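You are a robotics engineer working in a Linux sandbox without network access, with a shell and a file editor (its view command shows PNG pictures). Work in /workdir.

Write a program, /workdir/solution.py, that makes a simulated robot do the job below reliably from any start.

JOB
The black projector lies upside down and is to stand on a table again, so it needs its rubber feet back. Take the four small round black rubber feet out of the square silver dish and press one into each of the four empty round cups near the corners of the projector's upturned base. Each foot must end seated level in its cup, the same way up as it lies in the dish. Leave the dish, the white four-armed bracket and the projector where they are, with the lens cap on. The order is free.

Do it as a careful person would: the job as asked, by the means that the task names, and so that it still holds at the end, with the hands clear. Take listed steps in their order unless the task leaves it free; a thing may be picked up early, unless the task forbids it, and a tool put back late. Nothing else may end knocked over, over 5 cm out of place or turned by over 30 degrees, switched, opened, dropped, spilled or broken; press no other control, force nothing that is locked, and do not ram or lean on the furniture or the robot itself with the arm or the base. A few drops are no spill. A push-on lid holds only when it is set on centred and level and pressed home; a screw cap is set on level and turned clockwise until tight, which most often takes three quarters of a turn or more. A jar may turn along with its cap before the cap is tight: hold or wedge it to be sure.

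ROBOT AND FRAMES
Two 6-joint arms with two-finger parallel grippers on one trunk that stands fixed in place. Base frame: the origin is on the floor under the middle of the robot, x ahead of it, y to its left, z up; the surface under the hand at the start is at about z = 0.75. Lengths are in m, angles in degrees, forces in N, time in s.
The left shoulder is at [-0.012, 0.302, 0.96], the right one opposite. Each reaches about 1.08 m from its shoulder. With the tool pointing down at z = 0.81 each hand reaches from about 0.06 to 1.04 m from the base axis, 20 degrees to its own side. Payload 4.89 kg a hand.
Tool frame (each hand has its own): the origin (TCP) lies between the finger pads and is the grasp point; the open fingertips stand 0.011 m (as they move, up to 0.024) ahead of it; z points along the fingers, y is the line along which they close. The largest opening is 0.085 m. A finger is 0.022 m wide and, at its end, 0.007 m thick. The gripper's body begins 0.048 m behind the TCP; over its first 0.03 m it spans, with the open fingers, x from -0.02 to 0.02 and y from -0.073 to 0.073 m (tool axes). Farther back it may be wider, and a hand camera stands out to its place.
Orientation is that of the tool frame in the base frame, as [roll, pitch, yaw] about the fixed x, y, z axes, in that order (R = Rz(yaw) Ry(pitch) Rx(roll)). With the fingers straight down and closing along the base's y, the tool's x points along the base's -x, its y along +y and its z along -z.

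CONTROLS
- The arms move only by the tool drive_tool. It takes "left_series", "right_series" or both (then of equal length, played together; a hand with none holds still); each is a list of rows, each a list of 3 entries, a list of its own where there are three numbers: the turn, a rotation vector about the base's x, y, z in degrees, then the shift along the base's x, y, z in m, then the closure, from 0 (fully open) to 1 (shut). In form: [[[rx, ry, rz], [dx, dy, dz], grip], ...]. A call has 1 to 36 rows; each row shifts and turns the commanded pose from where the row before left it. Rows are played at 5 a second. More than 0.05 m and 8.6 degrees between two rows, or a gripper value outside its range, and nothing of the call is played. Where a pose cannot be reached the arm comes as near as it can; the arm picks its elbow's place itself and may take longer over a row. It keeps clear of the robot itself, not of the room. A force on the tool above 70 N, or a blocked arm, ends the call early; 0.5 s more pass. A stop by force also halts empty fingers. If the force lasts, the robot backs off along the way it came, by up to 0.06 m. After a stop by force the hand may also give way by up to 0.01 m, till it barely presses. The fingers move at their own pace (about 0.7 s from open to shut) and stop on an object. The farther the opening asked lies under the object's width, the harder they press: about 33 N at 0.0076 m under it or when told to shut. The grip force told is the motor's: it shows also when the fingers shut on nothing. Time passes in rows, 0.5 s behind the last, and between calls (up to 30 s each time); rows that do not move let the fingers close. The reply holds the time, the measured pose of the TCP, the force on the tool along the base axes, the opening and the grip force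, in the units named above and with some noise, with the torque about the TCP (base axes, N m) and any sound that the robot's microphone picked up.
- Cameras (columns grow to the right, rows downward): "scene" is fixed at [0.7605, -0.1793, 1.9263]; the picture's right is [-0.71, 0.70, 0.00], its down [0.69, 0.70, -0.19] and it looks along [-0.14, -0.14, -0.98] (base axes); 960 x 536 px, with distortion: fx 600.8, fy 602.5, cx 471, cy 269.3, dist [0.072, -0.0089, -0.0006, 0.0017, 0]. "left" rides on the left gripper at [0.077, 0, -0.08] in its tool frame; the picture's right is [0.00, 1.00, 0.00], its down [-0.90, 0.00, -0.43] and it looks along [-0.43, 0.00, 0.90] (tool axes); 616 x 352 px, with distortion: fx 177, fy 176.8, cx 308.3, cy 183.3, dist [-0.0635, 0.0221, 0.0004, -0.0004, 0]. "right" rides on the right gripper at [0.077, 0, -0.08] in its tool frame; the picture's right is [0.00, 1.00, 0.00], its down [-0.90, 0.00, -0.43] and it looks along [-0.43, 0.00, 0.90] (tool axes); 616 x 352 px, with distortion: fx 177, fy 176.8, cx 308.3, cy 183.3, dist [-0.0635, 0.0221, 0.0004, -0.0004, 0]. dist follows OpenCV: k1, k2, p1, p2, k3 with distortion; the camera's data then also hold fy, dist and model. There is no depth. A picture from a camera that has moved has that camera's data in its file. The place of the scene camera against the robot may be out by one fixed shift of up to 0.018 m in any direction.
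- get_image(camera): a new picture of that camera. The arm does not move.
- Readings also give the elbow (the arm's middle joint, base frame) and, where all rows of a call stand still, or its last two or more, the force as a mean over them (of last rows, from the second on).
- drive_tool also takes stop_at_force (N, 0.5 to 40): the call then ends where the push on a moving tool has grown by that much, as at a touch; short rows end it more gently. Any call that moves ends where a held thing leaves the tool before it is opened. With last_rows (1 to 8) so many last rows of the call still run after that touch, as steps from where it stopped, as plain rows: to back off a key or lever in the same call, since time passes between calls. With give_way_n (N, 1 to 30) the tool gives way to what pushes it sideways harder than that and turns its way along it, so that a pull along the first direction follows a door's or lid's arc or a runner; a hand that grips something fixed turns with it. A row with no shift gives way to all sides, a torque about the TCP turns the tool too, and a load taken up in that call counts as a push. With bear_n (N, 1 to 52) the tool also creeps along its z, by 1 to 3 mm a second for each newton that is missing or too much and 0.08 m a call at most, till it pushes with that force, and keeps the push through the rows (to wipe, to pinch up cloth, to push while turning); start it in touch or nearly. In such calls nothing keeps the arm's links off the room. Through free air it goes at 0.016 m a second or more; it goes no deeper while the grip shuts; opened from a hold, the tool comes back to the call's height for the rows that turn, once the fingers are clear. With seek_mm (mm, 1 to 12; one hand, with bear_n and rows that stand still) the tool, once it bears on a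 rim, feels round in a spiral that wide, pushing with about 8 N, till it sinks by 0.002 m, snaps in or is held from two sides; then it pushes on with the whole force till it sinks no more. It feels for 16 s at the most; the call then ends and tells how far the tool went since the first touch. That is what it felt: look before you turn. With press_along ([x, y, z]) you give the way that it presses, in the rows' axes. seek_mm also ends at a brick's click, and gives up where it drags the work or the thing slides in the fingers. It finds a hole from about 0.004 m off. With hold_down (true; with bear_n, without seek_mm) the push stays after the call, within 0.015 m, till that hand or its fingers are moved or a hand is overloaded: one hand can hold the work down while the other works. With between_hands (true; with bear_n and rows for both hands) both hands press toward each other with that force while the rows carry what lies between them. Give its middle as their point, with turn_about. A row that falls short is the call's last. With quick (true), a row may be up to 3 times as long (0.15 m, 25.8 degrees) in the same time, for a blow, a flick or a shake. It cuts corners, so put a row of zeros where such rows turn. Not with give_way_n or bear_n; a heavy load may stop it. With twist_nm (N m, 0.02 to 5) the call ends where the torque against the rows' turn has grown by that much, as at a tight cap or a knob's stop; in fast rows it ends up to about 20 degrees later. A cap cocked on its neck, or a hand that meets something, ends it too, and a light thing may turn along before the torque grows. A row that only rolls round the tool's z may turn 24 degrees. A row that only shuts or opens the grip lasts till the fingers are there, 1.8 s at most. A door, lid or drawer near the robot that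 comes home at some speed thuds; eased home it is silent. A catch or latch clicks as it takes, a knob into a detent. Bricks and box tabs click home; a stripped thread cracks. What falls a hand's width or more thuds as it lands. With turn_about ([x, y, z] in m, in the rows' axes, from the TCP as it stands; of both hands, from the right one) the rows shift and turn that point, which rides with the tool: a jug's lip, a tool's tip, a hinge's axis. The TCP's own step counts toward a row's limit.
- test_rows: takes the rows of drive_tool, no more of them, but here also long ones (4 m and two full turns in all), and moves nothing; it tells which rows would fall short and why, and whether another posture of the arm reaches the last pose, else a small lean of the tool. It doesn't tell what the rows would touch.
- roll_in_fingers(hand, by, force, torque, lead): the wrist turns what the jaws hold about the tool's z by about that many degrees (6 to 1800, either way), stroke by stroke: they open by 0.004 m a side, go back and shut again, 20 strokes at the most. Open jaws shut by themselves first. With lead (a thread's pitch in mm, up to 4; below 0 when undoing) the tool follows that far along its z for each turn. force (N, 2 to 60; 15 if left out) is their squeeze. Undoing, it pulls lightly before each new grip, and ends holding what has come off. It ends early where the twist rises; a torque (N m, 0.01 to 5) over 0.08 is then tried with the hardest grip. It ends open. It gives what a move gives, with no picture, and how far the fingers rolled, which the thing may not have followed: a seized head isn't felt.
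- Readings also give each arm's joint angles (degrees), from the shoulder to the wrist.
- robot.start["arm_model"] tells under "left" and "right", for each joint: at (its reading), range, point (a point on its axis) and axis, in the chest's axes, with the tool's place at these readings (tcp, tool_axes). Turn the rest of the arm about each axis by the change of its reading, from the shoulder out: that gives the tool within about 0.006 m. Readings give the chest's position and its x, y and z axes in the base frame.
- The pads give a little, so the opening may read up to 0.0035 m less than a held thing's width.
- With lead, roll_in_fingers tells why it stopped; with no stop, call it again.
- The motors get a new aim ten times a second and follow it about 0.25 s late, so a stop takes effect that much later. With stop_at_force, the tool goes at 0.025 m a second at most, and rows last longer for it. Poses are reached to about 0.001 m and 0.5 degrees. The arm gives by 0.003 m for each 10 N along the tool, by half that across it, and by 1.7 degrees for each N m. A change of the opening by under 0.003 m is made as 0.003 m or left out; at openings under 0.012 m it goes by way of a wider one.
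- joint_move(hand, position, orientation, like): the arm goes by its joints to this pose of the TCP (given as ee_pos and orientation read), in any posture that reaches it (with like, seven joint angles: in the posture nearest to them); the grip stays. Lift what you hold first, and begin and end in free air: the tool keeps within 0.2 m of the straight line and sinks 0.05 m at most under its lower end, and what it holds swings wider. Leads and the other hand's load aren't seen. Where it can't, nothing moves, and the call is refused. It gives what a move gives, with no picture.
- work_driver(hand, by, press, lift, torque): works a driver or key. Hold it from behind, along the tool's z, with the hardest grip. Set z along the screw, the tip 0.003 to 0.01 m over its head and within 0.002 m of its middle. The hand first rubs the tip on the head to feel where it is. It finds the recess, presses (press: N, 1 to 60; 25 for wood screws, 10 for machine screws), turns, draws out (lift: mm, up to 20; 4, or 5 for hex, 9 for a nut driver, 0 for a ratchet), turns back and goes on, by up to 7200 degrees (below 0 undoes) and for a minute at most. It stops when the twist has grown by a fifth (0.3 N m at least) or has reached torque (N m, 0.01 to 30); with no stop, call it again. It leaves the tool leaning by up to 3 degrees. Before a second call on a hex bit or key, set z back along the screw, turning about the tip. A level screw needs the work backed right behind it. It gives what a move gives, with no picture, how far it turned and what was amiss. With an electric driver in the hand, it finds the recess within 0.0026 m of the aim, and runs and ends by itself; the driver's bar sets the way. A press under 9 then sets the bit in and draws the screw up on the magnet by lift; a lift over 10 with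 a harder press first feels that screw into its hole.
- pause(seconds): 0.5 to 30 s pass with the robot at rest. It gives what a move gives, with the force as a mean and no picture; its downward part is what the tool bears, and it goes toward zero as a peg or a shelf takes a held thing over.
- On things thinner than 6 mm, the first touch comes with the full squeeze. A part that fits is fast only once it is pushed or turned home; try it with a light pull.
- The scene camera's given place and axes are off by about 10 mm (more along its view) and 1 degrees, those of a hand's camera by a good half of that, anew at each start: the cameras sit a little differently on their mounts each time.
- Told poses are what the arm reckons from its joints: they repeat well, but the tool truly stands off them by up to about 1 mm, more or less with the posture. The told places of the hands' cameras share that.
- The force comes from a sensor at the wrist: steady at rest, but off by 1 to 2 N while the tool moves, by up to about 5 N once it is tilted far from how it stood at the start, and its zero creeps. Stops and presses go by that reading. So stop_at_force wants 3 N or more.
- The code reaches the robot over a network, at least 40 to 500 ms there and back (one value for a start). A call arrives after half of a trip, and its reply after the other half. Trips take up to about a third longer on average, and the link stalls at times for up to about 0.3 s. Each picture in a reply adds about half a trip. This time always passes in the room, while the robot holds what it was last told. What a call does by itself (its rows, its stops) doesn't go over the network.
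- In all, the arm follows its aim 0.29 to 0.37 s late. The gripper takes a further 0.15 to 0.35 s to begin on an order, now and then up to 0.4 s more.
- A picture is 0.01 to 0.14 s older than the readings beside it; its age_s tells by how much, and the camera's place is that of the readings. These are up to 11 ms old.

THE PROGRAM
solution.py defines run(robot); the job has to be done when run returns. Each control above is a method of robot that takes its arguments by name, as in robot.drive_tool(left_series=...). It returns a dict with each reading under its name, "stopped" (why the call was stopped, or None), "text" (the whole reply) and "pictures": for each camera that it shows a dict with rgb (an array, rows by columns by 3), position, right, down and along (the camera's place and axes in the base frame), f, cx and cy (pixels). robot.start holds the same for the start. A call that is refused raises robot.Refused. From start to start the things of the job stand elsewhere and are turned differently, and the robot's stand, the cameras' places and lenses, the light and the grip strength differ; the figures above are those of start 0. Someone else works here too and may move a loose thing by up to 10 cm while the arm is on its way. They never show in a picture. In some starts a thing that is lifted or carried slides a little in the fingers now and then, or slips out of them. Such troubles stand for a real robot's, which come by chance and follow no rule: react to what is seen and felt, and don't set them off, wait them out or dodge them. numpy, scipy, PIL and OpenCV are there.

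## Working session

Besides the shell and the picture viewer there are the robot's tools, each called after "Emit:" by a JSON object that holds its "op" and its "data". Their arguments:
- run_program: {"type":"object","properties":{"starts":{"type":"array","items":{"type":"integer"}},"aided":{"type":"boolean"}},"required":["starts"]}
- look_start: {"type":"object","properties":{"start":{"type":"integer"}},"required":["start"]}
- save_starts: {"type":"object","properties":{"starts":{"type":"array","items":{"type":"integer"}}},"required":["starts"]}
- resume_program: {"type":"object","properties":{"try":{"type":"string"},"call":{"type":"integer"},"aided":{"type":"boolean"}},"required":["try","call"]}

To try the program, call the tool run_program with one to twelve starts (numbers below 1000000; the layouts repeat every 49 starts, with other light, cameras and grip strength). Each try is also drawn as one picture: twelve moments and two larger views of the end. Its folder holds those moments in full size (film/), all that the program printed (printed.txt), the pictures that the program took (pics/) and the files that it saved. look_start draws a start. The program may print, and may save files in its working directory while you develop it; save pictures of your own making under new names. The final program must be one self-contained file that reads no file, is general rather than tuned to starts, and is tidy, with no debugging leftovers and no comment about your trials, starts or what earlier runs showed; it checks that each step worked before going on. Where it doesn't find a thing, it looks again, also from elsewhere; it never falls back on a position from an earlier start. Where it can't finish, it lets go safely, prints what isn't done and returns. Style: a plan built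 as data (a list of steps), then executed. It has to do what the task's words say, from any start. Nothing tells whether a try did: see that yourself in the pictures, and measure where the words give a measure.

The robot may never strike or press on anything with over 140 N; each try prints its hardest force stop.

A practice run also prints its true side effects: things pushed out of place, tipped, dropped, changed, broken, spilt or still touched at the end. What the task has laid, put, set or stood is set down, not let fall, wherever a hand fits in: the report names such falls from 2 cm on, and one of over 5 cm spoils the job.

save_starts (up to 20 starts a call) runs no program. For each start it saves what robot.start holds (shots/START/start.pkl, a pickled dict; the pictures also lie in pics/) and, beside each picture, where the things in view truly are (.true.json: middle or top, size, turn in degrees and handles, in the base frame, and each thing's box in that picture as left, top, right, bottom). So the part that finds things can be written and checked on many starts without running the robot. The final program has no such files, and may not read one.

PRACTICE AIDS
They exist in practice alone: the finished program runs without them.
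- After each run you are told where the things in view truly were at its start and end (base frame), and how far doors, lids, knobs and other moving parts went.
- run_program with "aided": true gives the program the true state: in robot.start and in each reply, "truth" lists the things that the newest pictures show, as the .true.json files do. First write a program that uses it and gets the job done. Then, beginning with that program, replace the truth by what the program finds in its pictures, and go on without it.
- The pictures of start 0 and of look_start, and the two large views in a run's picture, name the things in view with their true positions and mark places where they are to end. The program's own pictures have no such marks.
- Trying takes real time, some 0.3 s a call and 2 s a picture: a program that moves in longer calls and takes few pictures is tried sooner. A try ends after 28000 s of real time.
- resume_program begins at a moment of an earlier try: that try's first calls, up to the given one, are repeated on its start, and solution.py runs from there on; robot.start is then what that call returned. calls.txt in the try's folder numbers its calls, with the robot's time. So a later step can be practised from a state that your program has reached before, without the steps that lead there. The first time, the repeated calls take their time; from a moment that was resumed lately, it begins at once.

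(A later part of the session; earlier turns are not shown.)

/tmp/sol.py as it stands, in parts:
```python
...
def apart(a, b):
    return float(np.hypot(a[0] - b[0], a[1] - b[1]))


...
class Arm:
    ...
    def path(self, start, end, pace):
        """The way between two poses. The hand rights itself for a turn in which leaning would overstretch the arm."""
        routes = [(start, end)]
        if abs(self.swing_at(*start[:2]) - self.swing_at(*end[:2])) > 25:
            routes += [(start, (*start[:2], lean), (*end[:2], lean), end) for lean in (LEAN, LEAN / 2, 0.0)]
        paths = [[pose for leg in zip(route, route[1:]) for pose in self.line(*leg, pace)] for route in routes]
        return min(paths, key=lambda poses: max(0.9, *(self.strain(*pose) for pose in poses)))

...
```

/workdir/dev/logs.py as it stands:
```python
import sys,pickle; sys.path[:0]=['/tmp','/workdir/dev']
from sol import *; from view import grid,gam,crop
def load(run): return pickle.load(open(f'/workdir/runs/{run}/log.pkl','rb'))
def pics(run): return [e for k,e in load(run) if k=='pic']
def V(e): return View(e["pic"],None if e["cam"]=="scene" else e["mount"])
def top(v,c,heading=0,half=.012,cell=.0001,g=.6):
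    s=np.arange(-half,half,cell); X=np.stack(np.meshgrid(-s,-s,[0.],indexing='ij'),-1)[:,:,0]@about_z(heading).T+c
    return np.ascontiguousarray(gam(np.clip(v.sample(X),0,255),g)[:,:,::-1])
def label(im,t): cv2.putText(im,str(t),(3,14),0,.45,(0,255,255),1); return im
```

Emit:
{"op": "run_program", "data": {"starts": [117,161,162,164,167,171,174,175,176,177,178,179], "aided": true}}

```text
start 117: the program ran to its end; ended at 939 s after 698 calls; force stops 0; side effects: none; picture: runs/040_start117/film.png
truly, at the start (base frame, m): lens side rear foot cup top [1.046, 0.088, 0.865], turned -50.0 degrees; lens side front foot cup top [0.925, -0.014, 0.865], turned -50.0 degrees; vent side rear foot cup top [0.899, 0.263, 0.865], turned -50.0 degrees; vent side front foot cup top [0.778, 0.161, 0.865], turned -50.0 degrees; screw dish middle [0.58, 0.0, 0.756], turned -90.0 degrees; projector middle [0.899, 0.113, 0.81], turned -50.0 degrees; lens cap middle [0.833, -0.049, 0.822], turned -50.0 degrees; ceiling bracket middle [1.206, -0.24, 0.775], turned -90.0 degrees; dust filter middle [0.83, 0.241, 0.817], turned -50.0 degrees; tilt foot middle [0.836, 0.039, 0.857], turned -50.0 degrees; focus ring middle [0.84, -0.043, 0.822], turned to 20.0 degrees (shut 0.0, open 120.0)
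truly, at the end (base frame, m): rubber foot middle [1.046, 0.088, 0.868], turned -47.0 degrees; lens side rear foot cup top [1.047, 0.088, 0.865], turned -50.0 degrees; rubber foot middle [0.925, -0.014, 0.868], turned -53.0 degrees; lens side front foot cup top [0.925, -0.014, 0.865], turned -50.0 degrees; vent side rear foot cup top [0.899, 0.263, 0.865], turned -50.0 degrees; rubber foot middle [0.778, 0.161, 0.868], turned 106.0 degrees; vent side front foot cup top [0.778, 0.161, 0.865], turned -50.0 degrees; screw dish middle [0.58, 0.0, 0.756], turned -90.0 degrees; projector middle [0.9, 0.113, 0.81], turned -50.0 degrees; lens cap middle [0.833, -0.049, 0.822], turned -50.0 degrees; ceiling bracket middle [1.206, -0.24, 0.775], turned -90.0 degrees; tilt foot middle [0.836, 0.039, 0.857], turned -50.0 degrees; focus ring middle [0.841, -0.043, 0.822], turned to 20.0 degrees (shut 0.0, open 120.0); dust filter middle [0.831, 0.241, 0.817], turned -50.0 degrees; precision screwdriver middle [1.057, -0.224, 0.757], turned 39.0 degrees; inner pliers handle middle [1.035, -0.252, 0.756], turned to -0.0 degrees (shut 0.0, open 172.0)
truly, parts that move: focus ring turns from 0 (shut) to 120 (open) degrees: 20 at the start, 20 to 20 on the way, 20 at the end; console power button slides from 0 (shut) to 2 (open) mm: -0 at the start, -0 to -0 on the way, -0 at the end; second bracket arm slides from -48 (shut) to 22 (open) mm: 0 at the start, 0 to 0 on the way, 0 at the end; first bracket arm slides from -46 (shut) to 24 (open) mm: -0 at the start, -0 to -0 on the way, -0 at the end; inner pliers handle turns from 0 (shut) to 172 (open) degrees: -0 at the start, -0 to -0 on the way, -0 at the end; second arm pivot turns from -60 (shut) to 40 (open) degrees: -0 at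 the start, -0 to -0 on the way, -0 at the end; outer pliers handle turns from 0 (shut) to 172 (open) degrees: -0 at the start, -0 to -0 on the way, -0 at the end
carry (vent side rear): left arm: the foot slipped out of the fingers.
fetch (vent side rear): left arm: the foot slipped out of the fingers.
carry (vent side rear): left arm: the foot slipped out of the fingers.
All four feet are seated.

start 161: the program ran to its end; ended at 2000 s after 1268 calls; force stops 0; side effects: none; picture: runs/040_start161/film.png
truly, at the start (base frame, m): lens side rear foot cup top [0.771, 0.369, 0.865], turned 3.0 degrees; lens side front foot cup top [0.779, 0.211, 0.865], turned 3.0 degrees; vent side rear foot cup top [0.542, 0.358, 0.865], turned 3.0 degrees; vent side front foot cup top [0.55, 0.2, 0.865], turned 3.0 degrees; screw dish middle [0.63, -0.05, 0.756], turned -90.0 degrees; projector middle [0.661, 0.268, 0.81], turned 3.0 degrees; lens cap middle [0.75, 0.117, 0.822], turned 3.0 degrees; ceiling bracket middle [1.256, -0.29, 0.775], turned -90.0 degrees; dust filter middle [0.518, 0.29, 0.817], turned 3.0 degrees; tilt foot middle [0.682, 0.173, 0.857], turned 3.0 degrees
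truly, at the end (base frame, m): lens side rear foot cup top [0.771, 0.369, 0.865], turned 3.0 degrees; lens side front foot cup top [0.779, 0.211, 0.865], turned 3.0 degrees; vent side rear foot cup top [0.542, 0.358, 0.865], turned 3.0 degrees; rubber foot middle [0.636, -0.048, 0.756], turned 40.0 degrees; vent side front foot cup top [0.55, 0.2, 0.865], turned 3.0 degrees; screw dish middle [0.632, -0.051, 0.756], turned -88.0 degrees; projector middle [0.661, 0.268, 0.81], turned 3.0 degrees; lens cap middle [0.75, 0.116, 0.822], turned 3.0 degrees; ceiling bracket middle [1.256, -0.29, 0.775], turned -90.0 degrees; focus ring middle [0.75, 0.126, 0.822], turned to 20.0 degrees (shut 0.0, open 120.0); tilt foot middle [0.682, 0.173, 0.857], turned 3.0 degrees
truly, parts that move: focus ring turns from 0 (shut) to 120 (open) degrees: 20 at the start, 20 to 20 on the way, 20 at the end; console power button slides from 0 (shut) to 2 (open) mm: -0 at the start, -0 to -0 on the way, -0 at the end; projector source button slides from 0 (shut) to 2 (open) mm: -0 at the start, -0 to -0 on the way, -0 at the end; projector power button slides from 0 (shut) to 2 (open) mm: -0 at the start, -0 to -0 on the way, -0 at the end; inner pliers handle turns from 0 (shut) to 172 (open) degrees: -0 at the start, -0 to -0 on the way, -0 at the end; outer pliers handle turns from 0 (shut) to 172 (open) degrees: -0 at the start, -0 to -0 on the way, -0 at the end
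carry (vent side rear): test.
fetch (vent side front): no loose foot is in sight.
fetch (vent side front): no loose foot is in sight.
fetch (vent side front): no loose foot is in sight.

start 162: the program ran to its end; ended at 2001 s after 1252 calls; force stops 0; side effects: none; picture: runs/040_start162/film.png
truly, at the start (base frame, m): rubber foot middle [0.598, -0.018, 0.756], turned -90.0 degrees; lens side rear foot cup top [1.005, 0.139, 0.865], turned -34.0 degrees; rubber foot middle [0.562, -0.018, 0.756], turned -90.0 degrees; lens side front foot cup top [0.917, 0.007, 0.865], turned -34.0 degrees; rubber foot middle [0.598, 0.018, 0.756], turned -90.0 degrees; vent side rear foot cup top [0.814, 0.266, 0.865], turned -34.0 degrees; rubber foot middle [0.562, 0.018, 0.756], turned -90.0 degrees; vent side front foot cup top [0.726, 0.134, 0.865], turned -34.0 degrees; screw dish middle [0.58, 0.0, 0.756], turned -90.0 degrees; projector middle [0.856, 0.123, 0.81], turned -34.0 degrees; lens cap middle [0.838, -0.052, 0.822], turned -34.0 degrees; ceiling bracket middle [1.206, -0.24, 0.775], turned -90.0 degrees; tilt foot middle [0.816, 0.034, 0.857], turned -34.0 degrees; dust filter middle [0.754, 0.226, 0.817], turned -34.0 degrees; focus ring middle [0.843, -0.044, 0.822], turned to 20.0 degrees (shut 0.0, open 120.0)
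truly, at the end (base frame, m): rubber foot middle [1.005, 0.14, 0.868], turned -39.0 degrees; lens side rear foot cup top [1.005, 0.139, 0.865], turned -34.0 degrees; rubber foot middle [0.917, 0.008, 0.868], turned 144.0 degrees; lens side front foot cup top [0.917, 0.007, 0.865], turned -34.0 degrees; rubber foot middle [0.815, 0.267, 0.868], turned 167.0 degrees; vent side rear foot cup top [0.814, 0.266, 0.865], turned -34.0 degrees; rubber foot middle [0.852, 0.16, 0.864], turned -45.0 degrees; vent side front foot cup top [0.726, 0.134, 0.865], turned -34.0 degrees; screw dish middle [0.58, 0.0, 0.756], turned -90.0 degrees; projector middle [0.856, 0.123, 0.81], turned -34.0 degrees; lens cap middle [0.838, -0.052, 0.822], turned -34.0 degrees; ceiling bracket middle [1.206, -0.24, 0.775], turned -90.0 degrees; tilt foot middle [0.816, 0.034, 0.857], turned -34.0 degrees; focus ring middle [0.843, -0.044, 0.822], turned to 20.0 degrees (shut 0.0, open 120.0); dust filter middle [0.755, 0.226, 0.817], turned -34.0 degrees
truly, parts that move: focus ring turns from 0 (shut) to 120 (open) degrees: 20 at the start, 20 to 20 on the way, 20 at the end; console power button slides from 0 (shut) to 2 (open) mm: -0 at the start, -0 to -0 on the way, -0 at the end; inner pliers handle turns from 0 (shut) to 172 (open) degrees: -0 at the start, -0 to -0 on the way, -0 at the end
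carry (lens side front): left arm: the foot slipped out of the fingers.
carry (vent side rear): left arm: the foot slipped out of the fingers.

start 164: the program ran to its end; ended at 1096 s after 713 calls; force stops 0; side effects: none; picture: runs/040_start164/film.png
truly, at the start (base frame, m): lens side rear foot cup top [0.8, 0.314, 0.865], turned -35.0 degrees; lens side front foot cup top [0.711, 0.183, 0.865], turned -35.0 degrees; vent side rear foot cup top [0.612, 0.443, 0.865], turned -35.0 degrees; vent side front foot cup top [0.522, 0.313, 0.865], turned -35.0 degrees; screw dish middle [0.58, -0.05, 0.756], turned -90.0 degrees; projector middle [0.652, 0.3, 0.81], turned -35.0 degrees; lens cap middle [0.631, 0.125, 0.822], turned -35.0 degrees; ceiling bracket middle [1.206, -0.29, 0.775], turned -90.0 degrees; dust filter middle [0.551, 0.404, 0.817], turned -35.0 degrees; tilt foot middle [0.61, 0.211, 0.857], turned -35.0 degrees; focus ring middle [0.636, 0.133, 0.822], turned to 20.0 degrees (shut 0.0, open 120.0)
truly, at the end (base frame, m): rubber foot middle [0.801, 0.314, 0.868], turned 30.0 degrees; lens side rear foot cup top [0.801, 0.314, 0.865], turned -35.0 degrees; rubber foot middle [0.71, 0.183, 0.868], turned 0.0 degrees; lens side front foot cup top [0.711, 0.183, 0.865], turned -35.0 degrees; vent side rear foot cup top [0.612, 0.443, 0.865], turned -35.0 degrees; rubber foot middle [0.522, 0.313, 0.868], turned 68.0 degrees; vent side front foot cup top [0.522, 0.313, 0.865], turned -35.0 degrees; screw dish middle [0.58, -0.05, 0.756], turned -90.0 degrees; projector middle [0.652, 0.3, 0.81], turned -35.0 degrees; lens cap middle [0.631, 0.125, 0.822], turned -35.0 degrees; ceiling bracket middle [1.206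, -0.29, 0.775], turned -90.0 degrees; tilt foot middle [0.611, 0.211, 0.857], turned -35.0 degrees; focus ring middle [0.637, 0.133, 0.822], turned to 20.0 degrees (shut 0.0, open 120.0); dust filter middle [0.552, 0.404, 0.817], turned -35.0 degrees
truly, parts that move: focus ring turns from 0 (shut) to 120 (open) degrees: 20 at the start, 20 to 20 on the way, 20 at the end; console power button slides from 0 (shut) to 2 (open) mm: -0 at the start, -0 to -0 on the way, -0 at the end
carry (vent side front): test.
All four feet are seated.

start 167: the program ran to its end; ended at 1026 s after 681 calls; force stops 0; side effects: none; picture: runs/040_start167/film.png
truly, at the start (base frame, m): lens side rear foot cup top [0.661, -0.186, 0.865], turned 177.0 degrees; lens side front foot cup top [0.668, -0.027, 0.865], turned 177.0 degrees; vent side rear foot cup top [0.89, -0.196, 0.865], turned 177.0 degrees; vent side front foot cup top [0.897, -0.037, 0.865], turned 177.0 degrees; screw dish middle [0.53, -0.05, 0.756], turned -90.0 degrees; projector middle [0.78, -0.095, 0.81], turned 177.0 degrees; lens cap middle [0.705, 0.064, 0.822], turned 177.0 degrees; ceiling bracket middle [1.156, -0.29, 0.775], turned -90.0 degrees; focus ring middle [0.705, 0.054, 0.822], turned to 20.0 degrees (shut 0.0, open 120.0); tilt foot middle [0.768, 0.002, 0.857], turned 177.0 degrees
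truly, at the end (base frame, m): rubber foot middle [0.662, -0.186, 0.868], turned -78.0 degrees; lens side rear foot cup top [0.661, -0.186, 0.865], turned 177.0 degrees; rubber foot middle [0.669, -0.027, 0.868], turned -73.0 degrees; lens side front foot cup top [0.668, -0.028, 0.865], turned 177.0 degrees; rubber foot middle [0.89, -0.197, 0.868], turned -60.0 degrees; vent side rear foot cup top [0.89, -0.196, 0.865], turned 177.0 degrees; vent side front foot cup top [0.897, -0.038, 0.865], turned 177.0 degrees; screw dish middle [0.531, -0.05, 0.756], turned -89.0 degrees; projector middle [0.78, -0.095, 0.81], turned 177.0 degrees; lens cap middle [0.705, 0.064, 0.822], turned 177.0 degrees; ceiling bracket middle [1.156, -0.29, 0.775], turned -90.0 degrees; tilt foot middle [0.768, 0.002, 0.857], turned 177.0 degrees; focus ring middle [0.705, 0.054, 0.822], turned to 20.0 degrees (shut 0.0, open 120.0); dust filter middle [0.921, -0.131, 0.817], turned 177.0 degrees; cross-head screwdriver middle [0.925, -0.436, 0.761], turned 85.0 degrees; precision screwdriver middle [1.007, -0.274, 0.757], turned 39.0 degrees
truly, parts that move: focus ring turns from 0 (shut) to 120 (open) degrees: 20 at the start, 20 to 20 on the way, 20 at the end; console power button slides from 0 (shut) to 2 (open) mm: -0 at the start, -0 to -0 on the way, -0 at the end; inner pliers handle turns from 0 (shut) to 172 (open) degrees: -0 at the start, -0 to -0 on the way, -0 at the end; outer pliers handle turns from 0 (shut) to 172 (open) degrees: -0 at the start, -0 to -0 on the way, -0 at the end; first bracket arm slides from -46 (shut) to 24 (open) mm: -0 at the start, -0 to -0 on the way, -0 at the end; first arm pivot turns from -60 (shut) to 40 (open) degrees: -0 at the start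, -0 to -0 on the way, -0 at the end; second bracket arm slides from -48 (shut) to 22 (open) mm: 0 at the start, 0 to 0 on the way, 0 at the end
carry (vent side front): test.
All four feet are seated.

start 171: the program ran to its end; ended at 970 s after 779 calls; force stops 0; side effects: none; picture: runs/040_start171/film.png
truly, at the start (base frame, m): rubber foot middle [0.648, -0.068, 0.756], turned -90.0 degrees; lens side rear foot cup top [1.013, -0.041, 0.865], turned -110.0 degrees; rubber foot middle [0.612, -0.068, 0.756], turned -90.0 degrees; lens side front foot cup top [0.864, 0.012, 0.865], turned -110.0 degrees; rubber foot middle [0.648, -0.032, 0.756], turned -90.0 degrees; vent side rear foot cup top [1.091, 0.174, 0.865], turned -110.0 degrees; rubber foot middle [0.612, -0.032, 0.756], turned -90.0 degrees; vent side front foot cup top [0.942, 0.228, 0.865], turned -110.0 degrees; screw dish middle [0.63, -0.05, 0.756], turned -90.0 degrees; projector middle [0.962, 0.099, 0.81], turned -110.0 degrees; lens cap middle [0.788, 0.075, 0.822], turned -110.0 degrees; ceiling bracket middle [1.256, -0.29, 0.775], turned -90.0 degrees; focus ring middle [0.797, 0.071, 0.822], turned to 20.0 degrees (shut 0.0, open 120.0); tilt foot middle [0.866, 0.116, 0.857], turned -110.0 degrees
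truly, at the end (base frame, m): rubber foot middle [1.014, -0.041, 0.868], turned -69.0 degrees; lens side rear foot cup top [1.013, -0.041, 0.865], turned -110.0 degrees; rubber foot middle [0.865, 0.013, 0.868], turned -65.0 degrees; lens side front foot cup top [0.864, 0.012, 0.865], turned -110.0 degrees; rubber foot middle [1.091, 0.175, 0.868], turned -55.0 degrees; vent side rear foot cup top [1.091, 0.174, 0.865], turned -110.0 degrees; rubber foot middle [0.941, 0.228, 0.868], turned -106.0 degrees; vent side front foot cup top [0.942, 0.228, 0.865], turned -110.0 degrees; screw dish middle [0.63, -0.05, 0.756], turned -90.0 degrees; projector middle [0.962, 0.099, 0.81], turned -110.0 degrees; lens cap middle [0.788, 0.075, 0.822], turned -110.0 degrees; ceiling bracket middle [1.256, -0.29, 0.775], turned -90.0 degrees; tilt foot middle [0.866, 0.116, 0.857], turned -110.0 degrees; focus ring middle [0.797, 0.071, 0.822], turned to 20.0 degrees (shut 0.0, open 120.0); dust filter middle [1.038, 0.222, 0.817], turned -110.0 degrees; precision screwdriver middle [1.107, -0.274, 0.757], turned 39.0 degrees
truly, parts that move: focus ring turns from 0 (shut) to 120 (open) degrees: 20 at the start, 20 to 20 on the way, 20 at the end; console power button slides from 0 (shut) to 2 (open) mm: -0 at the start, -0 to -0 on the way, -0 at the end
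carry (lens side front): test.
fetch (vent side front): the fingers missed the foot.
All four feet are seated.

start 174: the program ran to its end; ended at 761 s after 587 calls; force stops 0; side effects: none; picture: runs/040_start174/film.png
truly, at the start (base frame, m): rubber foot middle [0.598, -0.018, 0.756], turned -90.0 degrees; lens side rear foot cup top [0.928, -0.087, 0.865], turned -124.0 degrees; rubber foot middle [0.562, -0.018, 0.756], turned -90.0 degrees; lens side front foot cup top [0.797, 0.002, 0.865], turned -124.0 degrees; rubber foot middle [0.598, 0.018, 0.756], turned -90.0 degrees; vent side rear foot cup top [1.057, 0.102, 0.865], turned -124.0 degrees; rubber foot middle [0.562, 0.018, 0.756], turned -90.0 degrees; vent side front foot cup top [0.926, 0.191, 0.865], turned -124.0 degrees; screw dish middle [0.58, 0.0, 0.756], turned -90.0 degrees; projector middle [0.913, 0.062, 0.81], turned -124.0 degrees; lens cap middle [0.739, 0.082, 0.822], turned -124.0 degrees; ceiling bracket middle [1.206, -0.24, 0.775], turned -90.0 degrees; focus ring middle [0.747, 0.076, 0.822], turned to 20.0 degrees (shut 0.0, open 120.0); tilt foot middle [0.825, 0.103, 0.857], turned -124.0 degrees
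truly, at the end (base frame, m): rubber foot middle [0.928, -0.087, 0.868], turned -58.0 degrees; lens side rear foot cup top [0.928, -0.087, 0.865], turned -124.0 degrees; rubber foot middle [0.796, 0.002, 0.868], turned -55.0 degrees; lens side front foot cup top [0.797, 0.002, 0.865], turned -124.0 degrees; rubber foot middle [1.056, 0.102, 0.868], turned -46.0 degrees; vent side rear foot cup top [1.057, 0.102, 0.865], turned -124.0 degrees; rubber foot middle [0.925, 0.191, 0.868], turned 44.0 degrees; vent side front foot cup top [0.926, 0.191, 0.865], turned -124.0 degrees; screw dish middle [0.58, 0.0, 0.756], turned -90.0 degrees; projector middle [0.913, 0.062, 0.81], turned -124.0 degrees; lens cap middle [0.739, 0.082, 0.822], turned -124.0 degrees; ceiling bracket middle [1.206, -0.24, 0.775], turned -90.0 degrees; tilt foot middle [0.825, 0.103, 0.857], turned -124.0 degrees; focus ring middle [0.747, 0.076, 0.822], turned to 20.0 degrees (shut 0.0, open 120.0); dust filter middle [1.017, 0.162, 0.817], turned -124.0 degrees; precision screwdriver middle [1.057, -0.224, 0.757], turned 39.0 degrees
truly, parts that move: focus ring turns from 0 (shut) to 120 (open) degrees: 20 at the start, 20 to 20 on the way, 20 at the end; console power button slides from 0 (shut) to 2 (open) mm: -0 at the start, -0 to -0 on the way, -0 at the end; inner pliers handle turns from 0 (shut) to 172 (open) degrees: -0 at the start, -0 to -0 on the way, -0 at the end; outer pliers handle turns from 0 (shut) to 172 (open) degrees: -0 at the start, -0 to -0 on the way, -0 at the end
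carry (vent side front): left arm: the foot slipped out of the fingers.
All four feet are seated.

start 175: the program ran to its end; ended at 645 s after 500 calls; force stops 0; side effects: none; picture: runs/040_start175/film.png
truly, at the start (base frame, m): lens side rear foot cup top [0.704, 0.424, 0.865], turned 1.0 degrees; lens side front foot cup top [0.708, 0.266, 0.865], turned 1.0 degrees; vent side rear foot cup top [0.475, 0.419, 0.865], turned 1.0 degrees; vent side front foot cup top [0.479, 0.261, 0.865], turned 1.0 degrees; screw dish middle [0.53, 0.0, 0.756], turned -90.0 degrees; projector middle [0.592, 0.326, 0.81], turned 1.0 degrees; lens cap middle [0.677, 0.172, 0.822], turned 1.0 degrees; ceiling bracket middle [1.156, -0.24, 0.775], turned -90.0 degrees; tilt foot middle [0.61, 0.23, 0.857], turned 1.0 degrees; dust filter middle [0.449, 0.352, 0.817], turned 1.0 degrees; focus ring middle [0.677, 0.182, 0.822], turned to 20.0 degrees (shut 0.0, open 120.0)
truly, at the end (base frame, m): lens side rear foot cup top [0.704, 0.425, 0.865], turned 1.0 degrees; rubber foot middle [0.707, 0.267, 0.868], turned 34.0 degrees; lens side front foot cup top [0.708, 0.266, 0.865], turned 1.0 degrees; vent side rear foot cup top [0.475, 0.42, 0.865], turned 1.0 degrees; rubber foot middle [0.48, 0.261, 0.868], turned -77.0 degrees; vent side front foot cup top [0.479, 0.261, 0.865], turned 1.0 degrees; screw dish middle [0.53, 0.0, 0.756], turned -90.0 degrees; projector middle [0.592, 0.326, 0.81], turned 1.0 degrees; lens cap middle [0.677, 0.173, 0.822], turned 1.0 degrees; ceiling bracket middle [1.156, -0.24, 0.775], turned -90.0 degrees; tilt foot middle [0.61, 0.231, 0.857], turned 1.0 degrees; focus ring middle [0.677, 0.183,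 0.822], turned to 20.0 degrees (shut 0.0, open 120.0); dust filter middle [0.449, 0.352, 0.817], turned 1.0 degrees
truly, parts that move: focus ring turns from 0 (shut) to 120 (open) degrees: 20 at the start, 20 to 20 on the way, 20 at the end; console power button slides from 0 (shut) to 2 (open) mm: -0 at the start, -0 to -0 on the way, -0 at the end; projector source button slides from 0 (shut) to 2 (open) mm: -0 at the start, -0 to -0 on the way, -0 at the end; projector power button slides from 0 (shut) to 2 (open) mm: -0 at the start, -0 to -0 on the way, -0 at the end
carry (lens side front): left arm: the foot slipped out of the fingers.
All four feet are seated.

start 176: the program ran to its end; ended at 547 s after 454 calls; force stops 0; side effects: none; picture: runs/040_start176/film.png
truly, at the start (base frame, m): lens side rear foot cup top [0.86, -0.079, 0.865], turned -124.0 degrees; lens side front foot cup top [0.729, 0.01, 0.865], turned -124.0 degrees; vent side rear foot cup top [0.99, 0.109, 0.865], turned -124.0 degrees; vent side front foot cup top [0.859, 0.199, 0.865], turned -124.0 degrees; screw dish middle [0.53, -0.05, 0.756], turned -90.0 degrees; projector middle [0.846, 0.069, 0.81], turned -124.0 degrees; lens cap middle [0.671, 0.09, 0.822], turned -124.0 degrees; ceiling bracket middle [1.156, -0.29, 0.775], turned -90.0 degrees; tilt foot middle [0.758, 0.111, 0.857], turned -124.0 degrees; focus ring middle [0.679, 0.084, 0.822], turned to 20.0 degrees (shut 0.0, open 120.0)
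truly, at the end (base frame, m): rubber foot middle [0.861, -0.079, 0.868], turned -59.0 degrees; lens side rear foot cup top [0.86, -0.079, 0.865], turned -124.0 degrees; rubber foot middle [0.73, 0.011, 0.868], turned -46.0 degrees; lens side front foot cup top [0.729, 0.01, 0.865], turned -124.0 degrees; rubber foot middle [0.99, 0.109, 0.868], turned -46.0 degrees; vent side rear foot cup top [0.99, 0.109, 0.865], turned -124.0 degrees; vent side front foot cup top [0.859, 0.199, 0.865], turned -124.0 degrees; screw dish middle [0.53, -0.05, 0.756], turned -90.0 degrees; projector middle [0.846, 0.069, 0.81], turned -124.0 degrees; lens cap middle [0.671, 0.09, 0.822], turned -124.0 degrees; ceiling bracket middle [1.156, -0.29, 0.775], turned -90.0 degrees; tilt foot middle [0.758, 0.111, 0.857], turned -124.0 degrees; focus ring middle [0.679, 0.084, 0.822], turned to 20.0 degrees (shut 0.0, open 120.0); dust filter middle [0.95, 0.17, 0.817], turned -124.0 degrees; precision screwdriver middle [1.007, -0.274, 0.757], turned 39.0 degrees; inner pliers handle middle [0.985, -0.302, 0.756], turned to -0.0 degrees (shut 0.0, open 172.0)
truly, parts that move: focus ring turns from 0 (shut) to 120 (open) degrees: 20 at the start, 20 to 20 on the way, 20 at the end; console power button slides from 0 (shut) to 2 (open) mm: -0 at the start, -0 to -0 on the way, -0 at the end; inner pliers handle turns from 0 (shut) to 172 (open) degrees: -0 at the start, -0 to -0 on the way, -0 at the end; outer pliers handle turns from 0 (shut) to 172 (open) degrees: -0 at the start, -0 to -0 on the way, -0 at the end; first bracket arm slides from -46 (shut) to 24 (open) mm: -0 at the start, -0 to -0 on the way, -0 at the end; second bracket arm slides from -48 (shut) to 22 (open) mm: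 0 at the start, 0 to 0 on the way, 0 at the end
All four feet are seated.

start 177: the program ran to its end; ended at 569 s after 421 calls; force stops 0; side effects: none; picture: runs/040_start177/film.png
truly, at the start (base frame, m): lens side rear foot cup top [0.739, 0.374, 0.865], turned 16.0 degrees; lens side front foot cup top [0.782, 0.221, 0.865], turned 16.0 degrees; vent side rear foot cup top [0.519, 0.312, 0.865], turned 16.0 degrees; vent side front foot cup top [0.561, 0.16, 0.865], turned 16.0 degrees; screw dish middle [0.53, 0.0, 0.756], turned -90.0 degrees; projector middle [0.655, 0.251, 0.81], turned 16.0 degrees; lens cap middle [0.775, 0.123, 0.822], turned 16.0 degrees; ceiling bracket middle [1.156, -0.24, 0.775], turned -90.0 degrees; dust filter middle [0.51, 0.241, 0.817], turned 16.0 degrees; tilt foot middle [0.696, 0.163, 0.857], turned 16.0 degrees; focus ring middle [0.772, 0.132, 0.822], turned to 20.0 degrees (shut 0.0, open 120.0)
truly, at the end (base frame, m): lens side rear foot cup top [0.739, 0.374, 0.865], turned 16.0 degrees; rubber foot middle [0.781, 0.221, 0.868], turned 141.0 degrees; lens side front foot cup top [0.782, 0.221, 0.865], turned 16.0 degrees; rubber foot middle [0.519, 0.313, 0.868], turned -41.0 degrees; vent side rear foot cup top [0.519, 0.312, 0.865], turned 16.0 degrees; rubber foot middle [0.561, 0.16, 0.868], turned 11.0 degrees; vent side front foot cup top [0.561, 0.16, 0.865], turned 16.0 degrees; screw dish middle [0.53, 0.0, 0.756], turned -90.0 degrees; projector middle [0.655, 0.251, 0.81], turned 16.0 degrees; lens cap middle [0.775, 0.123, 0.822], turned 16.0 degrees; ceiling bracket middle [1.156, -0.24, 0.775], turned -90.0 degrees; tilt foot middle [0.696, 0.163, 0.857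], turned 16.0 degrees; dust filter middle [0.51, 0.241, 0.817], turned 16.0 degrees; focus ring middle [0.772, 0.132, 0.822], turned to 20.0 degrees (shut 0.0, open 120.0)
truly, parts that move: focus ring turns from 0 (shut) to 120 (open) degrees: 20 at the start, 20 to 20 on the way, 20 at the end; console power button slides from 0 (shut) to 2 (open) mm: -0 at the start, -0 to -0 on the way, -0 at the end; projector source button slides from 0 (shut) to 2 (open) mm: -0 at the start, -0 to -0 on the way, -0 at the end; projector power button slides from 0 (shut) to 2 (open) mm: -0 at the start, -0 to -0 on the way, -0 at the end
All four feet are seated.

start 178: the program ran to its end; ended at 832 s after 569 calls; force stops 0; side effects: none; picture: runs/040_start178/film.png
truly, at the start (base frame, m): lens side rear foot cup top [0.852, 0.26, 0.865], turned -16.0 degrees; rubber foot middle [0.612, -0.118, 0.756], turned -90.0 degrees; lens side front foot cup top [0.808, 0.107, 0.865], turned -16.0 degrees; vent side rear foot cup top [0.633, 0.324, 0.865], turned -16.0 degrees; vent side front foot cup top [0.588, 0.171, 0.865], turned -16.0 degrees; screw dish middle [0.63, -0.1, 0.756], turned -90.0 degrees; projector middle [0.716, 0.2, 0.81], turned -16.0 degrees; lens cap middle [0.751, 0.027, 0.822], turned -16.0 degrees; ceiling bracket middle [1.256, -0.34, 0.775], turned -90.0 degrees; dust filter middle [0.588, 0.267, 0.817], turned -16.0 degrees; tilt foot middle [0.704, 0.103, 0.857], turned -16.0 degrees; focus ring middle [0.753, 0.037, 0.822], turned to 20.0 degrees (shut 0.0, open 120.0)
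truly, at the end (base frame, m): rubber foot middle [0.852, 0.26, 0.868], turned 53.0 degrees; lens side rear foot cup top [0.852, 0.26, 0.865], turned -16.0 degrees; rubber foot middle [0.809, 0.108, 0.868], turned -117.0 degrees; lens side front foot cup top [0.808, 0.107, 0.865], turned -16.0 degrees; rubber foot middle [0.633, 0.323, 0.868], turned -155.0 degrees; vent side rear foot cup top [0.633, 0.324, 0.865], turned -16.0 degrees; rubber foot middle [0.588, 0.171, 0.868], turned -168.0 degrees; vent side front foot cup top [0.589, 0.171, 0.865], turned -16.0 degrees; screw dish middle [0.63, -0.1, 0.756], turned -90.0 degrees; projector middle [0.716, 0.2, 0.81], turned -16.0 degrees; lens cap middle [0.751, 0.028, 0.822], turned -16.0 degrees; ceiling bracket middle [1.256, -0.34, 0.775], turned -90.0 degrees; tilt foot middle [0.704, 0.103, 0.857], turned -16.0 degrees; focus ring middle [0.754, 0.037, 0.822], turned to 20.0 degrees (shut 0.0, open 120.0); dust filter middle [0.588, 0.267, 0.817], turned -16.0 degrees
truly, parts that move: focus ring turns from 0 (shut) to 120 (open) degrees: 20 at the start, 20 to 20 on the way, 20 at the end; console power button slides from 0 (shut) to 2 (open) mm: -0 at the start, -0 to -0 on the way, -0 at the end
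carry (vent side rear): right arm: the foot slipped out of the fingers.
carry (lens side rear): left arm: the foot slipped out of the fingers.
All four feet are seated.

start 179: the program ran to its end; ended at 540 s after 434 calls; force stops 0; side effects: none; picture: runs/040_start179/film.png
truly, at the start (base frame, m): lens side rear foot cup top [0.932, 0.094, 0.865], turned -21.0 degrees; lens side front foot cup top [0.875, -0.054, 0.865], turned -21.0 degrees; vent side rear foot cup top [0.718, 0.176, 0.865], turned -21.0 degrees; vent side front foot cup top [0.662, 0.028, 0.865], turned -21.0 degrees; screw dish middle [0.53, 0.0, 0.756], turned -90.0 degrees; projector middle [0.791, 0.046, 0.81], turned -21.0 degrees; lens cap middle [0.811, -0.129, 0.822], turned -21.0 degrees; ceiling bracket middle [1.156, -0.24, 0.775], turned -90.0 degrees; dust filter middle [0.669, 0.124, 0.817], turned -21.0 degrees; tilt foot middle [0.771, -0.05, 0.857], turned -21.0 degrees; focus ring middle [0.815, -0.12, 0.822], turned to 20.0 degrees (shut 0.0, open 120.0)
truly, at the end (base frame, m): rubber foot middle [0.932, 0.095, 0.868], turned -19.0 degrees; lens side rear foot cup top [0.932, 0.094, 0.865], turned -21.0 degrees; rubber foot middle [0.876, -0.053, 0.868], turned -51.0 degrees; lens side front foot cup top [0.875, -0.054, 0.865], turned -21.0 degrees; rubber foot middle [0.719, 0.177, 0.868], turned -38.0 degrees; vent side rear foot cup top [0.719, 0.176, 0.865], turned -21.0 degrees; rubber foot middle [0.662, 0.029, 0.868], turned -77.0 degrees; vent side front foot cup top [0.662, 0.028, 0.865], turned -21.0 degrees; screw dish middle [0.53, 0.0, 0.756], turned -90.0 degrees; projector middle [0.791, 0.046, 0.81], turned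 -21.0 degrees; lens cap middle [0.811, -0.129, 0.822], turned -21.0 degrees; ceiling bracket middle [1.156, -0.24, 0.775], turned -90.0 degrees; tilt foot middle [0.771, -0.05, 0.857], turned -21.0 degrees; focus ring middle [0.815, -0.12, 0.822], turned to 20.0 degrees (shut 0.0, open 120.0); dust filter middle [0.669, 0.124, 0.817], turned -21.0 degrees; precision screwdriver middle [1.007, -0.224, 0.757], turned 39.0 degrees
truly, parts that move: focus ring turns from 0 (shut) to 120 (open) degrees: 20 at the start, 20 to 20 on the way, 20 at the end; console power button slides from 0 (shut) to 2 (open) mm: -0 at the start, -0 to -0 on the way, -0 at the end; inner pliers handle turns from 0 (shut) to 172 (open) degrees: -0 at the start, -0 to -0 on the way, -0 at the end; outer pliers handle turns from 0 (shut) to 172 (open) degrees: -0 at the start, -0 to -0 on the way, -0 at the end; second bracket arm slides from -48 (shut) to 22 (open) mm: 0 at the start, 0 to 0 on the way, 0 at the end; first bracket arm slides from -46 (shut) to 24 (open) mm: -0 at the start, -0 to -0 on the way, -0 at the end; second arm pivot turns from -60 (shut) to 40 (open) degrees: -0 at the start, -0 to -0 on the way, -0 at the end
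All four feet are seated.
```

```bash
cd /workdir; awk '/^PUT/{p=1} p' runs/040_start161/dbg.txt | grep -v '^  cup\|^  try\|^  heights\|^  ledge\|dish score\|^  change\|^  inspect.*0\.0[0-9]* \[\] ' | sed -E 's/([0-9]\.[0-9]{2})[0-9]{6,}/\1/g' | cut -c1-170 | head -64
```

```text
PUT 0.11 [(array([-90.,  21.]), 0.862, 0)]
TROUBLE carry test at [0.5951 0.2896 0.8946] [([0.778, 0.211, 0.868], 0), ([0.572, 0.283, 0.862], 0)]
== measure vent side rear 512.6
projector ([1.9, -0.8], 0.2)
  level -0.5 local [-0.8  1.4]
== fetch vent side rear 527.9
dish ([1.0, -1.0], 0.0) None
  inspect [0.5955 0.2898 0.8586] 0.06 [('F', 0.81, 1, [0.0, -1.2, -0.9])] [23.5, 6.8, -3.4]
  inspect [0.572  0.2818 0.8586] 0.01 [('F', 0.79, 1, [0.5, -0.7, -0.9])] [0.0, -1.2, -3.4]
  way 0.11 110 -125 40.0
grip floor -2.4 up -0.3 0.0104 23.0
held [-0.5  0.5  2.7] true ([-1.1, 0.3, 2.7], 0)
== carry vent side rear 567.8
== aim vent side rear 576.7
== regrip vent side rear 582.1
grip floor -1.8 up 0.4 0.0104 23.1
held [0.1 0.2 1.4] true ([-0.7, 0.0, 1.7], 1)
== insert vent side rear 602.7
== press vent side rear 614.0
  released ([1.0, 0.0, 3.0], 0) True
  pressed 46.9 [-5.8 -3.2 47.8]
== measure vent side front 645.1
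projector ([1.7, -0.9], 0.1)
  level -0.9 local [-1.5  1.3]
== fetch vent side front 665.4
dish ([1.0, -1.0], 0.0) None
  inspect [ 0.6317 -0.0518  0.7538] 0.06 [('F', 0.81, 1, [0.7, -0.8, -2.7]), ('E', 0.46, 0, [-9.3, 39.2, -2.7]), ('E', 0.46, 0, [3.7, 40.2, -2.7])] [0.7, -0.8, -5.2]
  inspect [ 0.6317 -0.0518  0.7538] 0.01 [('F', 0.60, 1, [0.2, -0.8, -2.7])] [0.7, -0.8, -5.2]
  way 0.14 100 -140 40.0
  lies 8.4 40.0 None None
  tip [0.7071 0.7071 0.    ]
  inspect [ 0.6312 -0.0518  0.7538] 0.06 [('F', 0.44, 0, [-38.8, -36.8, 0.3]), ('E', 0.52, 0, [11.2, 34.2, 0.3]), ('E', 0.51, 0, [-16.8, 34.2, 0.3])] [-3.8, -5.8, -2.2]
  inspect [ 0.6462 -0.0118  0.7538] 0.01 [('E', 0.55, 1, [6.2, 33.2, 0.3])] [11.2, 34.2, -2.2]
  inspect [0.5725 0.2823 0.8586] 0.06 [('F', 0.44, 1, [89.5, -59.7, -6.9])] [29.5, -75.7, -9.4]
  inspect [0.6325 0.2983 0.8586] 0.01 [('F', 0.44, 1, [91.0, -60.2, -6.9])] [89.5, -59.7, -9.4]
  inspect [ 0.63   -0.048   0.7538] 0.06 [('F', 0.49, 0, [-38.5, -36.5, 0.3]), ('F', 0.44, 1, [-41.0, 33.0, 0.3]), ('E', 0.52, 0, [-8.0, 34.0, 0.3])] [-5.0, -2.0, -2.2]
  inspect [ 0.6777 -0.0044  0.75  ] 0.03 [('E', 0.62, 1, None)] None
  inspect [0.5667 0.1918 0.8586] 0.07 [('F', 0.46, 1, [-13.3, -175.7, -18.5])] [23.7, -166.2, -9.4]
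  inspect [0.5297 0.1823 0.847 ] 0.01 [('E', 0.59, 1, [-13.3, -173.7, -18.5])] [-13.3, -175.7, -21.0]
  way 0.3 120 -147 40.0
  lies -1.1 40.0 ([38.3, 250.0, -89.9], 180) [0.7071 0.7071 0.    ]
  inspect [0.5725 0.2823 0.8586] 0.06 [('F', 0.46, 1, [89.5, -59.2, -6.9])] [29.5, -75.7, -9.4]
  inspect [0.6325 0.2988 0.8586] 0.01 [('F', 0.44, 1, [90.5, -60.2, -6.9])] [89.5, -59.2, -9.4]
  inspect [ 0.632  -0.05    0.7538] 0.06 [('E', 0.51, 1, [44.0, 28.0, -3.5])] [-3.0, -4.0, -2.2]
  inspect [ 0.6762 -0.0029  0.75  ] 0.03 [('E', 0.6, 0, None)] None
  inspect [0.6665 0.1972 0.8586] 0.07 [('F', 0.49, 1, [-90.0, -47.8, -19.9])] [-111.5, -12.8, -9.4]
  inspect [0.632 0.05  0.75 ] 0.06 [('E', 0.53, 1, [-36.0, 44.0, -3.5]), ('E', 0.56, 1, [20.0, 34.0, 0.3])] [-3.0, 96.0, -6.0]
  inspect [ 0.599 -0.002  0.75 ] 0.01 [('E', 0.5, 1, [-38.0, 44.0, -3.5])] [-36.0, 44.0, -6.0]
  inspect [ 0.732 -0.05   0.75 ] 0.06 [('F', 0.46, 0, [76.5, 29.5, -3.5]), ('E', 0.56, 0, [28.0, 34.0, 0.3])] [97.0, -4.0, -6.0]
  way 0.4 230 -268 20.0
  lies -0.9 20.0 None [-0.2588  0.9659  0.    ]
  inspect [ 0.597 -0.002  0.75 ] 0.06 [('E', 0.48, 0, [13.0, 34.0, 0.3])] [-39.0, 46.0, -6.0]
  inspect [ 0.649  -0.014   0.7538] 0.01 [('E', 0.57, 1, [17.0, 33.0, 0.3])] [13.0, 34.0, -2.2]
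  inspect [ 0.6312 -0.0518  0.7538] 0.06 [('E', 0.48, 0, [43.2, 28.2, -3.5]), ('E', 0.47, 0, [11.2, 34.2, 0.3])] [-4.8, -3.8, -2.2]
  inspect [0.5725 0.2823 0.8586] 0.06 [('F', 0.5, 1, [89.5, -59.7, -6.9])] [29.5, -75.7, -9.4]
  inspect [ 0.632  -0.052   0.7538] 0.06 [('E', 0.46, 0, [9.0, 34.0, 0.3])] [-4.0, -4.0, -2.2]
  inspect [0.5667 0.1918 0.8586] 0.07 [('F', 0.5, 1, [-13.3, -175.7, -18.5])] [23.7, -166.2, -9.4]
  inspect [0.5297 0.1823 0.847 ] 0.01 [('E', 0.6, 1, [-249.3, -26.7, -18.5])] [-248.3, -27.7, -21.0]
  way 0.39 140 -167 40.0
  lies -1.0 40.0 ([-57.0, -166.9, 22.0], 0) [0.9659 0.2588 0.    ]
  inspect [ 0.597 -0.002  0.75 ] 0.06 [('E', 0.48, 0, [1.0, 34.0, 0.3]), ('E', 0.47, 0, [11.0, 35.0, 0.3]), ('E', 0.46, 0, [-18.0, 33.0, 0.3])] [-39.0, 46.0, -6.0]
  inspect [ 0.637  -0.014   0.7538] 0.01 [('E', 0.62, 1, [0.0, 33.0, 0.3])] [1.0, 34.0, -2.2]
  way 0.08 40 -77 20.0
  lies -1.2 20.0 None [0. 1. 0.]
```

```bash
cd /workdir; awk '/^TROUBLE/{p=1} p' runs/040_start162/dbg.txt | grep -v '^  cup\|^  try\|^  heights\|^  ledge\|dish score\|^projector\|^dish\|^moved\|^  level\|^  pressed\|^  released\|^== \(aim\|regrip\|insert\|press\|carry\)\|^  inspect.*0\.0[0-9]* \[\] ' | sed -E 's/([0-9]\.[0-9]{2})[0-9]{6,}/\1/g' | cut -c1-170 | head -90
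```

```text
TROUBLE carry left arm: the foot slipped out of the fingers at [0.7722 0.1495 0.867 ] [([1.005, 0.14, 0.868], 0), ([0.755, 0.159, 0.862], 0), ([0.598, 0.018, 0.756], 0), 
== measure lens side front 222.6
== fetch lens side front 232.0
  inspect [0.7722 0.1495 0.8586] 0.06 [('F', 0.89, 1, [0.7, 0.5, -0.9])] [17.2, -9.5, -3.4]
  inspect [0.7557 0.1595 0.8586] 0.01 [('F', 0.87, 1, [0.2, 0.5, -0.9])] [0.7, 0.5, -3.4]
  way 0.03 20 -41 40.0
grip floor -1.3 up 0.2 0.0104 23.6
held [-0.3  0.   1.1] true ([-0.8, -0.4, 2.2], 2)
grip floor -0.7 up -0.0 0.0104 23.7
held [-0.1  0.2  0.7] true ([0.5, -0.7, 0.9], 1)
== measure vent side rear 339.4
== fetch vent side rear 355.3
foot 2 [0.6, 0.1, 0.3] 4.9 0.92
grip floor -1.4 up 0.1 0.0104 23.9
held [-0.3  0.1  1.4] true ([-0.3, -0.2, 2.0], 1)
TEST {'at': (-80, 60), 'turn': 2}
  bench 0.63 [ 15. 180.] 100
  inspect [0.597 0.18  0.75 ] 0.02 [('F', 0.95, 1, [0.5, 1.0, -0.5])] [0.0, 0.0, -3.0]
grip floor -1.6 up -0.1 0.01 23.8
held [-0.4  0.2  1.8] true ([1.3, 0.2, 1.4], 2)
  turned ([3.2, 1.9, -14.4], 90)
  inspect [0.5974 0.1802 0.75  ] 0.02 [('F', 0.77, 1, [0.4, 0.2, -2.5])] [-1.6, 1.2, -5.0]
  inspect [0.5974 0.1802 0.75  ] 0.02 [('F', 0.79, 1, [0.4, 0.2, -2.5])] [-1.6, 1.2, -5.0]
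  way 0.14 80 -104 40.0
grip floor -1.7 up 0.1 0.0104 16.2
held [-0.6 -0.3  1.6] true ([-0.4, -0.5, 4.5], 91)
STOP stopped in row 4 (left hand): the held thing left the tool; the commanded pose is now the measured one [ 13.5 -23.8   0.7] 0.0048
TROUBLE carry left arm: the foot slipped out of the fingers at [0.8367 0.1933 0.8807] [([1.005, 0.14, 0.868], 0), ([0.917, 0.008, 0.868], 0), ([0.598, 0.018, 0.756], 0), 
== measure vent side rear 468.6
== fetch vent side rear 478.0
  change 4.0 [-21.  29.] [3.5, -1.5, -2.9]
  change 3.0 [136. -70.] [13.5, -19.5, -18.5]
  inspect [0.582  0.     0.7538] 0.06 [('F', 1.11, 1, [0.0, 1.5, 0.3])] [-16.0, -18.0, -2.2]
  inspect [0.598  0.0195 0.7538] 0.01 [('F', 1.12, 1, [0.0, 0.5, 0.3])] [0.0, 1.5, -2.2]
  way 0.27 240 -277 40.0
grip floor -1.6 up -0.1 0.0104 23.8
held [ 0.1 -0.1  1.7] true ([-0.6, -0.1, 1.7], 0)
  unsettled [ 0.2  0.7 -0.1]
grip floor -0.6 up 0.1 0.0104 23.3
held [-0.8  0.8  0.4] true ([-0.3, -0.4, 0.8], 1)
== measure vent side front 672.1
== fetch vent side front 687.6
  inspect [0.598  0.0185 0.7538] 0.06 [('E', 0.51, 1, [-236.0, -130.5, -107.7]), ('E', 0.48, 1, [-235.0, -167.5, -107.7])] [-254.0, -141.5, -110.2]
  inspect [0.616  0.0295 0.7538] 0.01 [('F', 0.44, 0, [-242.0, -129.0, -107.7])] [-236.0, -130.5, -110.2]
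  inspect [ 0.617  -0.0075  0.7538] 0.01 [('E', 0.53, 1, [-235.0, -166.5, -107.7])] [-235.0, -167.5, -110.2]
  change 4.0 [-22.  29.] [2.6, -1.1, -2.9]
  change 3.1 [136. -70.] [13.6, -19.1, -18.5]
  inspect [ 0.9306 -0.0111  0.847 ] 0.01 [('E', 0.46, 1, [9.6, -26.1, -18.5])] [13.6, -19.1, -21.0]
  way 0.39 20 -47 40.0
  lies 0.2 40.0 ([-26.0, 10.5, 20.8], 0) [0.5   0.866 0.   ]
  change 4.1 [-21.  29.] [3.6, -1.1, -2.9]
  change 3.2 [136. -72.] [12.6, -20.1, -18.5]
  inspect [0.598  0.0185 0.7538] 0.06 [('E', 0.5, 1, [-236.0, -130.5, -107.7]), ('E', 0.48, 1, [-235.0, -159.5, -107.7]), ('E', 0.48, 1, [-235.0, -182.5, -107.7])] [-254.
  inspect [0.616  0.0295 0.7538] 0.01 [('F', 0.44, 0, [-241.5, -128.5, -107.7])] [-236.0, -130.5, -110.2]
  change 2.4 [-26.  31.] [0.1, 3.4, -2.9]
  change 1.6 [24. 21.] [36.1, -32.6, -2.9]
  change 1.6 [24. 38.] [45.1, -19.1, -2.9]
  change 1.5 [  0. 143.] [84.1, 81.4, -111.5]
  inspect [0.8177 0.0647 0.8586] 0.07 [('F', 0.49, 1, [-89.8, 2.7, -20.2])] [-34.3, -95.3, -5.4]
  inspect [0.682 0.    0.75 ] 0.06 [('E', 0.54, 1, [-235.0, -172.0, -107.7]), ('E', 0.54, 1, [-235.0, -187.0, -107.7]), ('E', 0.52, 1, [-234.0, -147.0, -107.7])] [-170.0,
  inspect [ 0.617  -0.012   0.7538] 0.01 [('E', 0.53, 1, [-235.0, -175.0, -107.7])] [-235.0, -172.0, -110.2]
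  way 0.48 140 -178 5.0
  lies 0.4 5.0 ([-240.7, -165.6, 109.8], 90) [1. 0. 0.]
  inspect [ 0.617  -0.015   0.7538] 0.06 [('E', 0.58, 1, [-234.0, -133.0, -107.7]), ('E', 0.55, 1, [-235.0, -155.0, -107.7]), ('E', 0.53, 1, [-235.0, -189.0, -107.7])] [-
  inspect [0.618  0.027  0.7538] 0.01 [('E', 0.52, 1, [-234.0, -129.0, -107.7])] [-234.0, -133.0, -110.2]
  inspect [0.617  0.005  0.7538] 0.01 [('E', 0.55, 1, [-234.0, -159.0, -107.7])] [-235.0, -155.0, -110.2]
  change 4.3 [-21.  29.] [3.6, -1.1, -2.9]
  change 3.0 [136. -72.] [12.6, -20.1, -18.5]
  inspect [0.598  0.0185 0.7538] 0.06 [('E', 0.46, 1, [-320.0, -124.5, -111.5]), ('E', 0.5, 1, [-233.0, -191.5, -107.7]), ('E', 0.49, 1, [-235.0, -164.5, -107.7])] [-254.
  change 2.4 [-26.  31.] [0.1, 3.4, -2.9]
  change 1.7 [24. 21.] [36.1, -32.6, -2.9]
  change 1.6 [24. 38.] [45.1, -19.1, -2.9]
  change 1.6 [ 4. 37.] [28.6, -8.6, -2.9]
  inspect [0.7346 0.1203 0.8586] 0.07 [('F', 0.49, 0, [-49.9, -86.7, -2.9])] [-117.4, -39.7, -5.4]
  inspect [0.8177 0.0647 0.8586] 0.07 [('F', 0.49, 0, [-90.3, 2.7, -20.2])] [-34.3, -95.3, -5.4]
  inspect [0.684 0.    0.75 ] 0.06 [('E', 0.54, 1, [-234.0, -130.0, -107.7]), ('E', 0.52, 1, [-234.0, -156.0, -107.7]), ('E', 0.49, 1, [-235.0, -190.0, -107.7])] [-168.0,
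  inspect [0.584 0.1   0.75 ] 0.06 [('E', 0.6, 1, [-235.0, -128.0, -107.7])] [-268.0, -60.0, -114.0]
  inspect [0.617  0.032  0.7538] 0.01 [('F', 0.50, 0, [-242.0, -128.5, -107.7])] [-235.0, -128.0, -110.2]
  way 0.77 130 -167 5.0
  lies 0.3 5.0 ([-263.5, -100.4, 109.9], 90) [1. 0. 0.]
  inspect [0.618  0.001  0.7538] 0.06 [('E', 0.54, 1, [-235.0, -185.0, -107.7])] [-234.0, -159.0, -110.2]
  change 4.2 [-21.  29.] [3.6, -1.1, -2.9]
  change 3.0 [136. -70.] [13.6, -19.1, -18.5]
  inspect [0.598  0.0185 0.7538] 0.06 [('E', 0.51, 1, [-236.0, -130.5, -107.7]), ('E', 0.47, 1, [-235.0, -179.5, -107.7])] [-254.0, -141.5, -110.2]
  inspect [0.616  0.0295 0.7538] 0.01 [('F', 0.46, 0, [-242.0, -129.0, -107.7])] [-236.0, -130.5, -110.2]
  change 2.4 [-26.  31.] [0.1, 3.4, -2.9]
  change 1.7 [24. 21.] [36.1, -32.6, -2.9]
  change 1.6 [24. 38.] [45.1, -19.1, -2.9]
  change 1.5 [  0. 143.] [84.1, 81.4, -111.5]
  inspect [0.8177 0.0647 0.8586] 0.07 [('F', 0.49, 0, [-89.8, 2.7, -20.2])] [-34.3, -95.3, -5.4]
```

```bash
cd /workdir; cat > /tmp/t29.py <<'E'
import sys; sys.path[:0]=['/workdir/dev']
from logs import *
P=[e for e in pics('040_start161') if e['clock']>665 and e['cam']!='scene' and e['point'] is not None and apart(e['point'],(0.632,-0.05))<0.13]
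ims=[]
for e in P[:18]:
    v=V(e); ims.append(label(top(v,np.array([0.634,-0.049,0.7538]),0,half=.05,cell=.0005,g=1),'%d %s'%(e['clock'],e['where'][2][:9])))
while len(ims)%6: ims.append(ims[0]*0)
cv2.imwrite('/tmp/a.png',np.vstack([np.hstack(ims[i:i+6]) for i in range(0,len(ims),6)]))
E
python3 /tmp/t29.py
```

```text
(no output)
```

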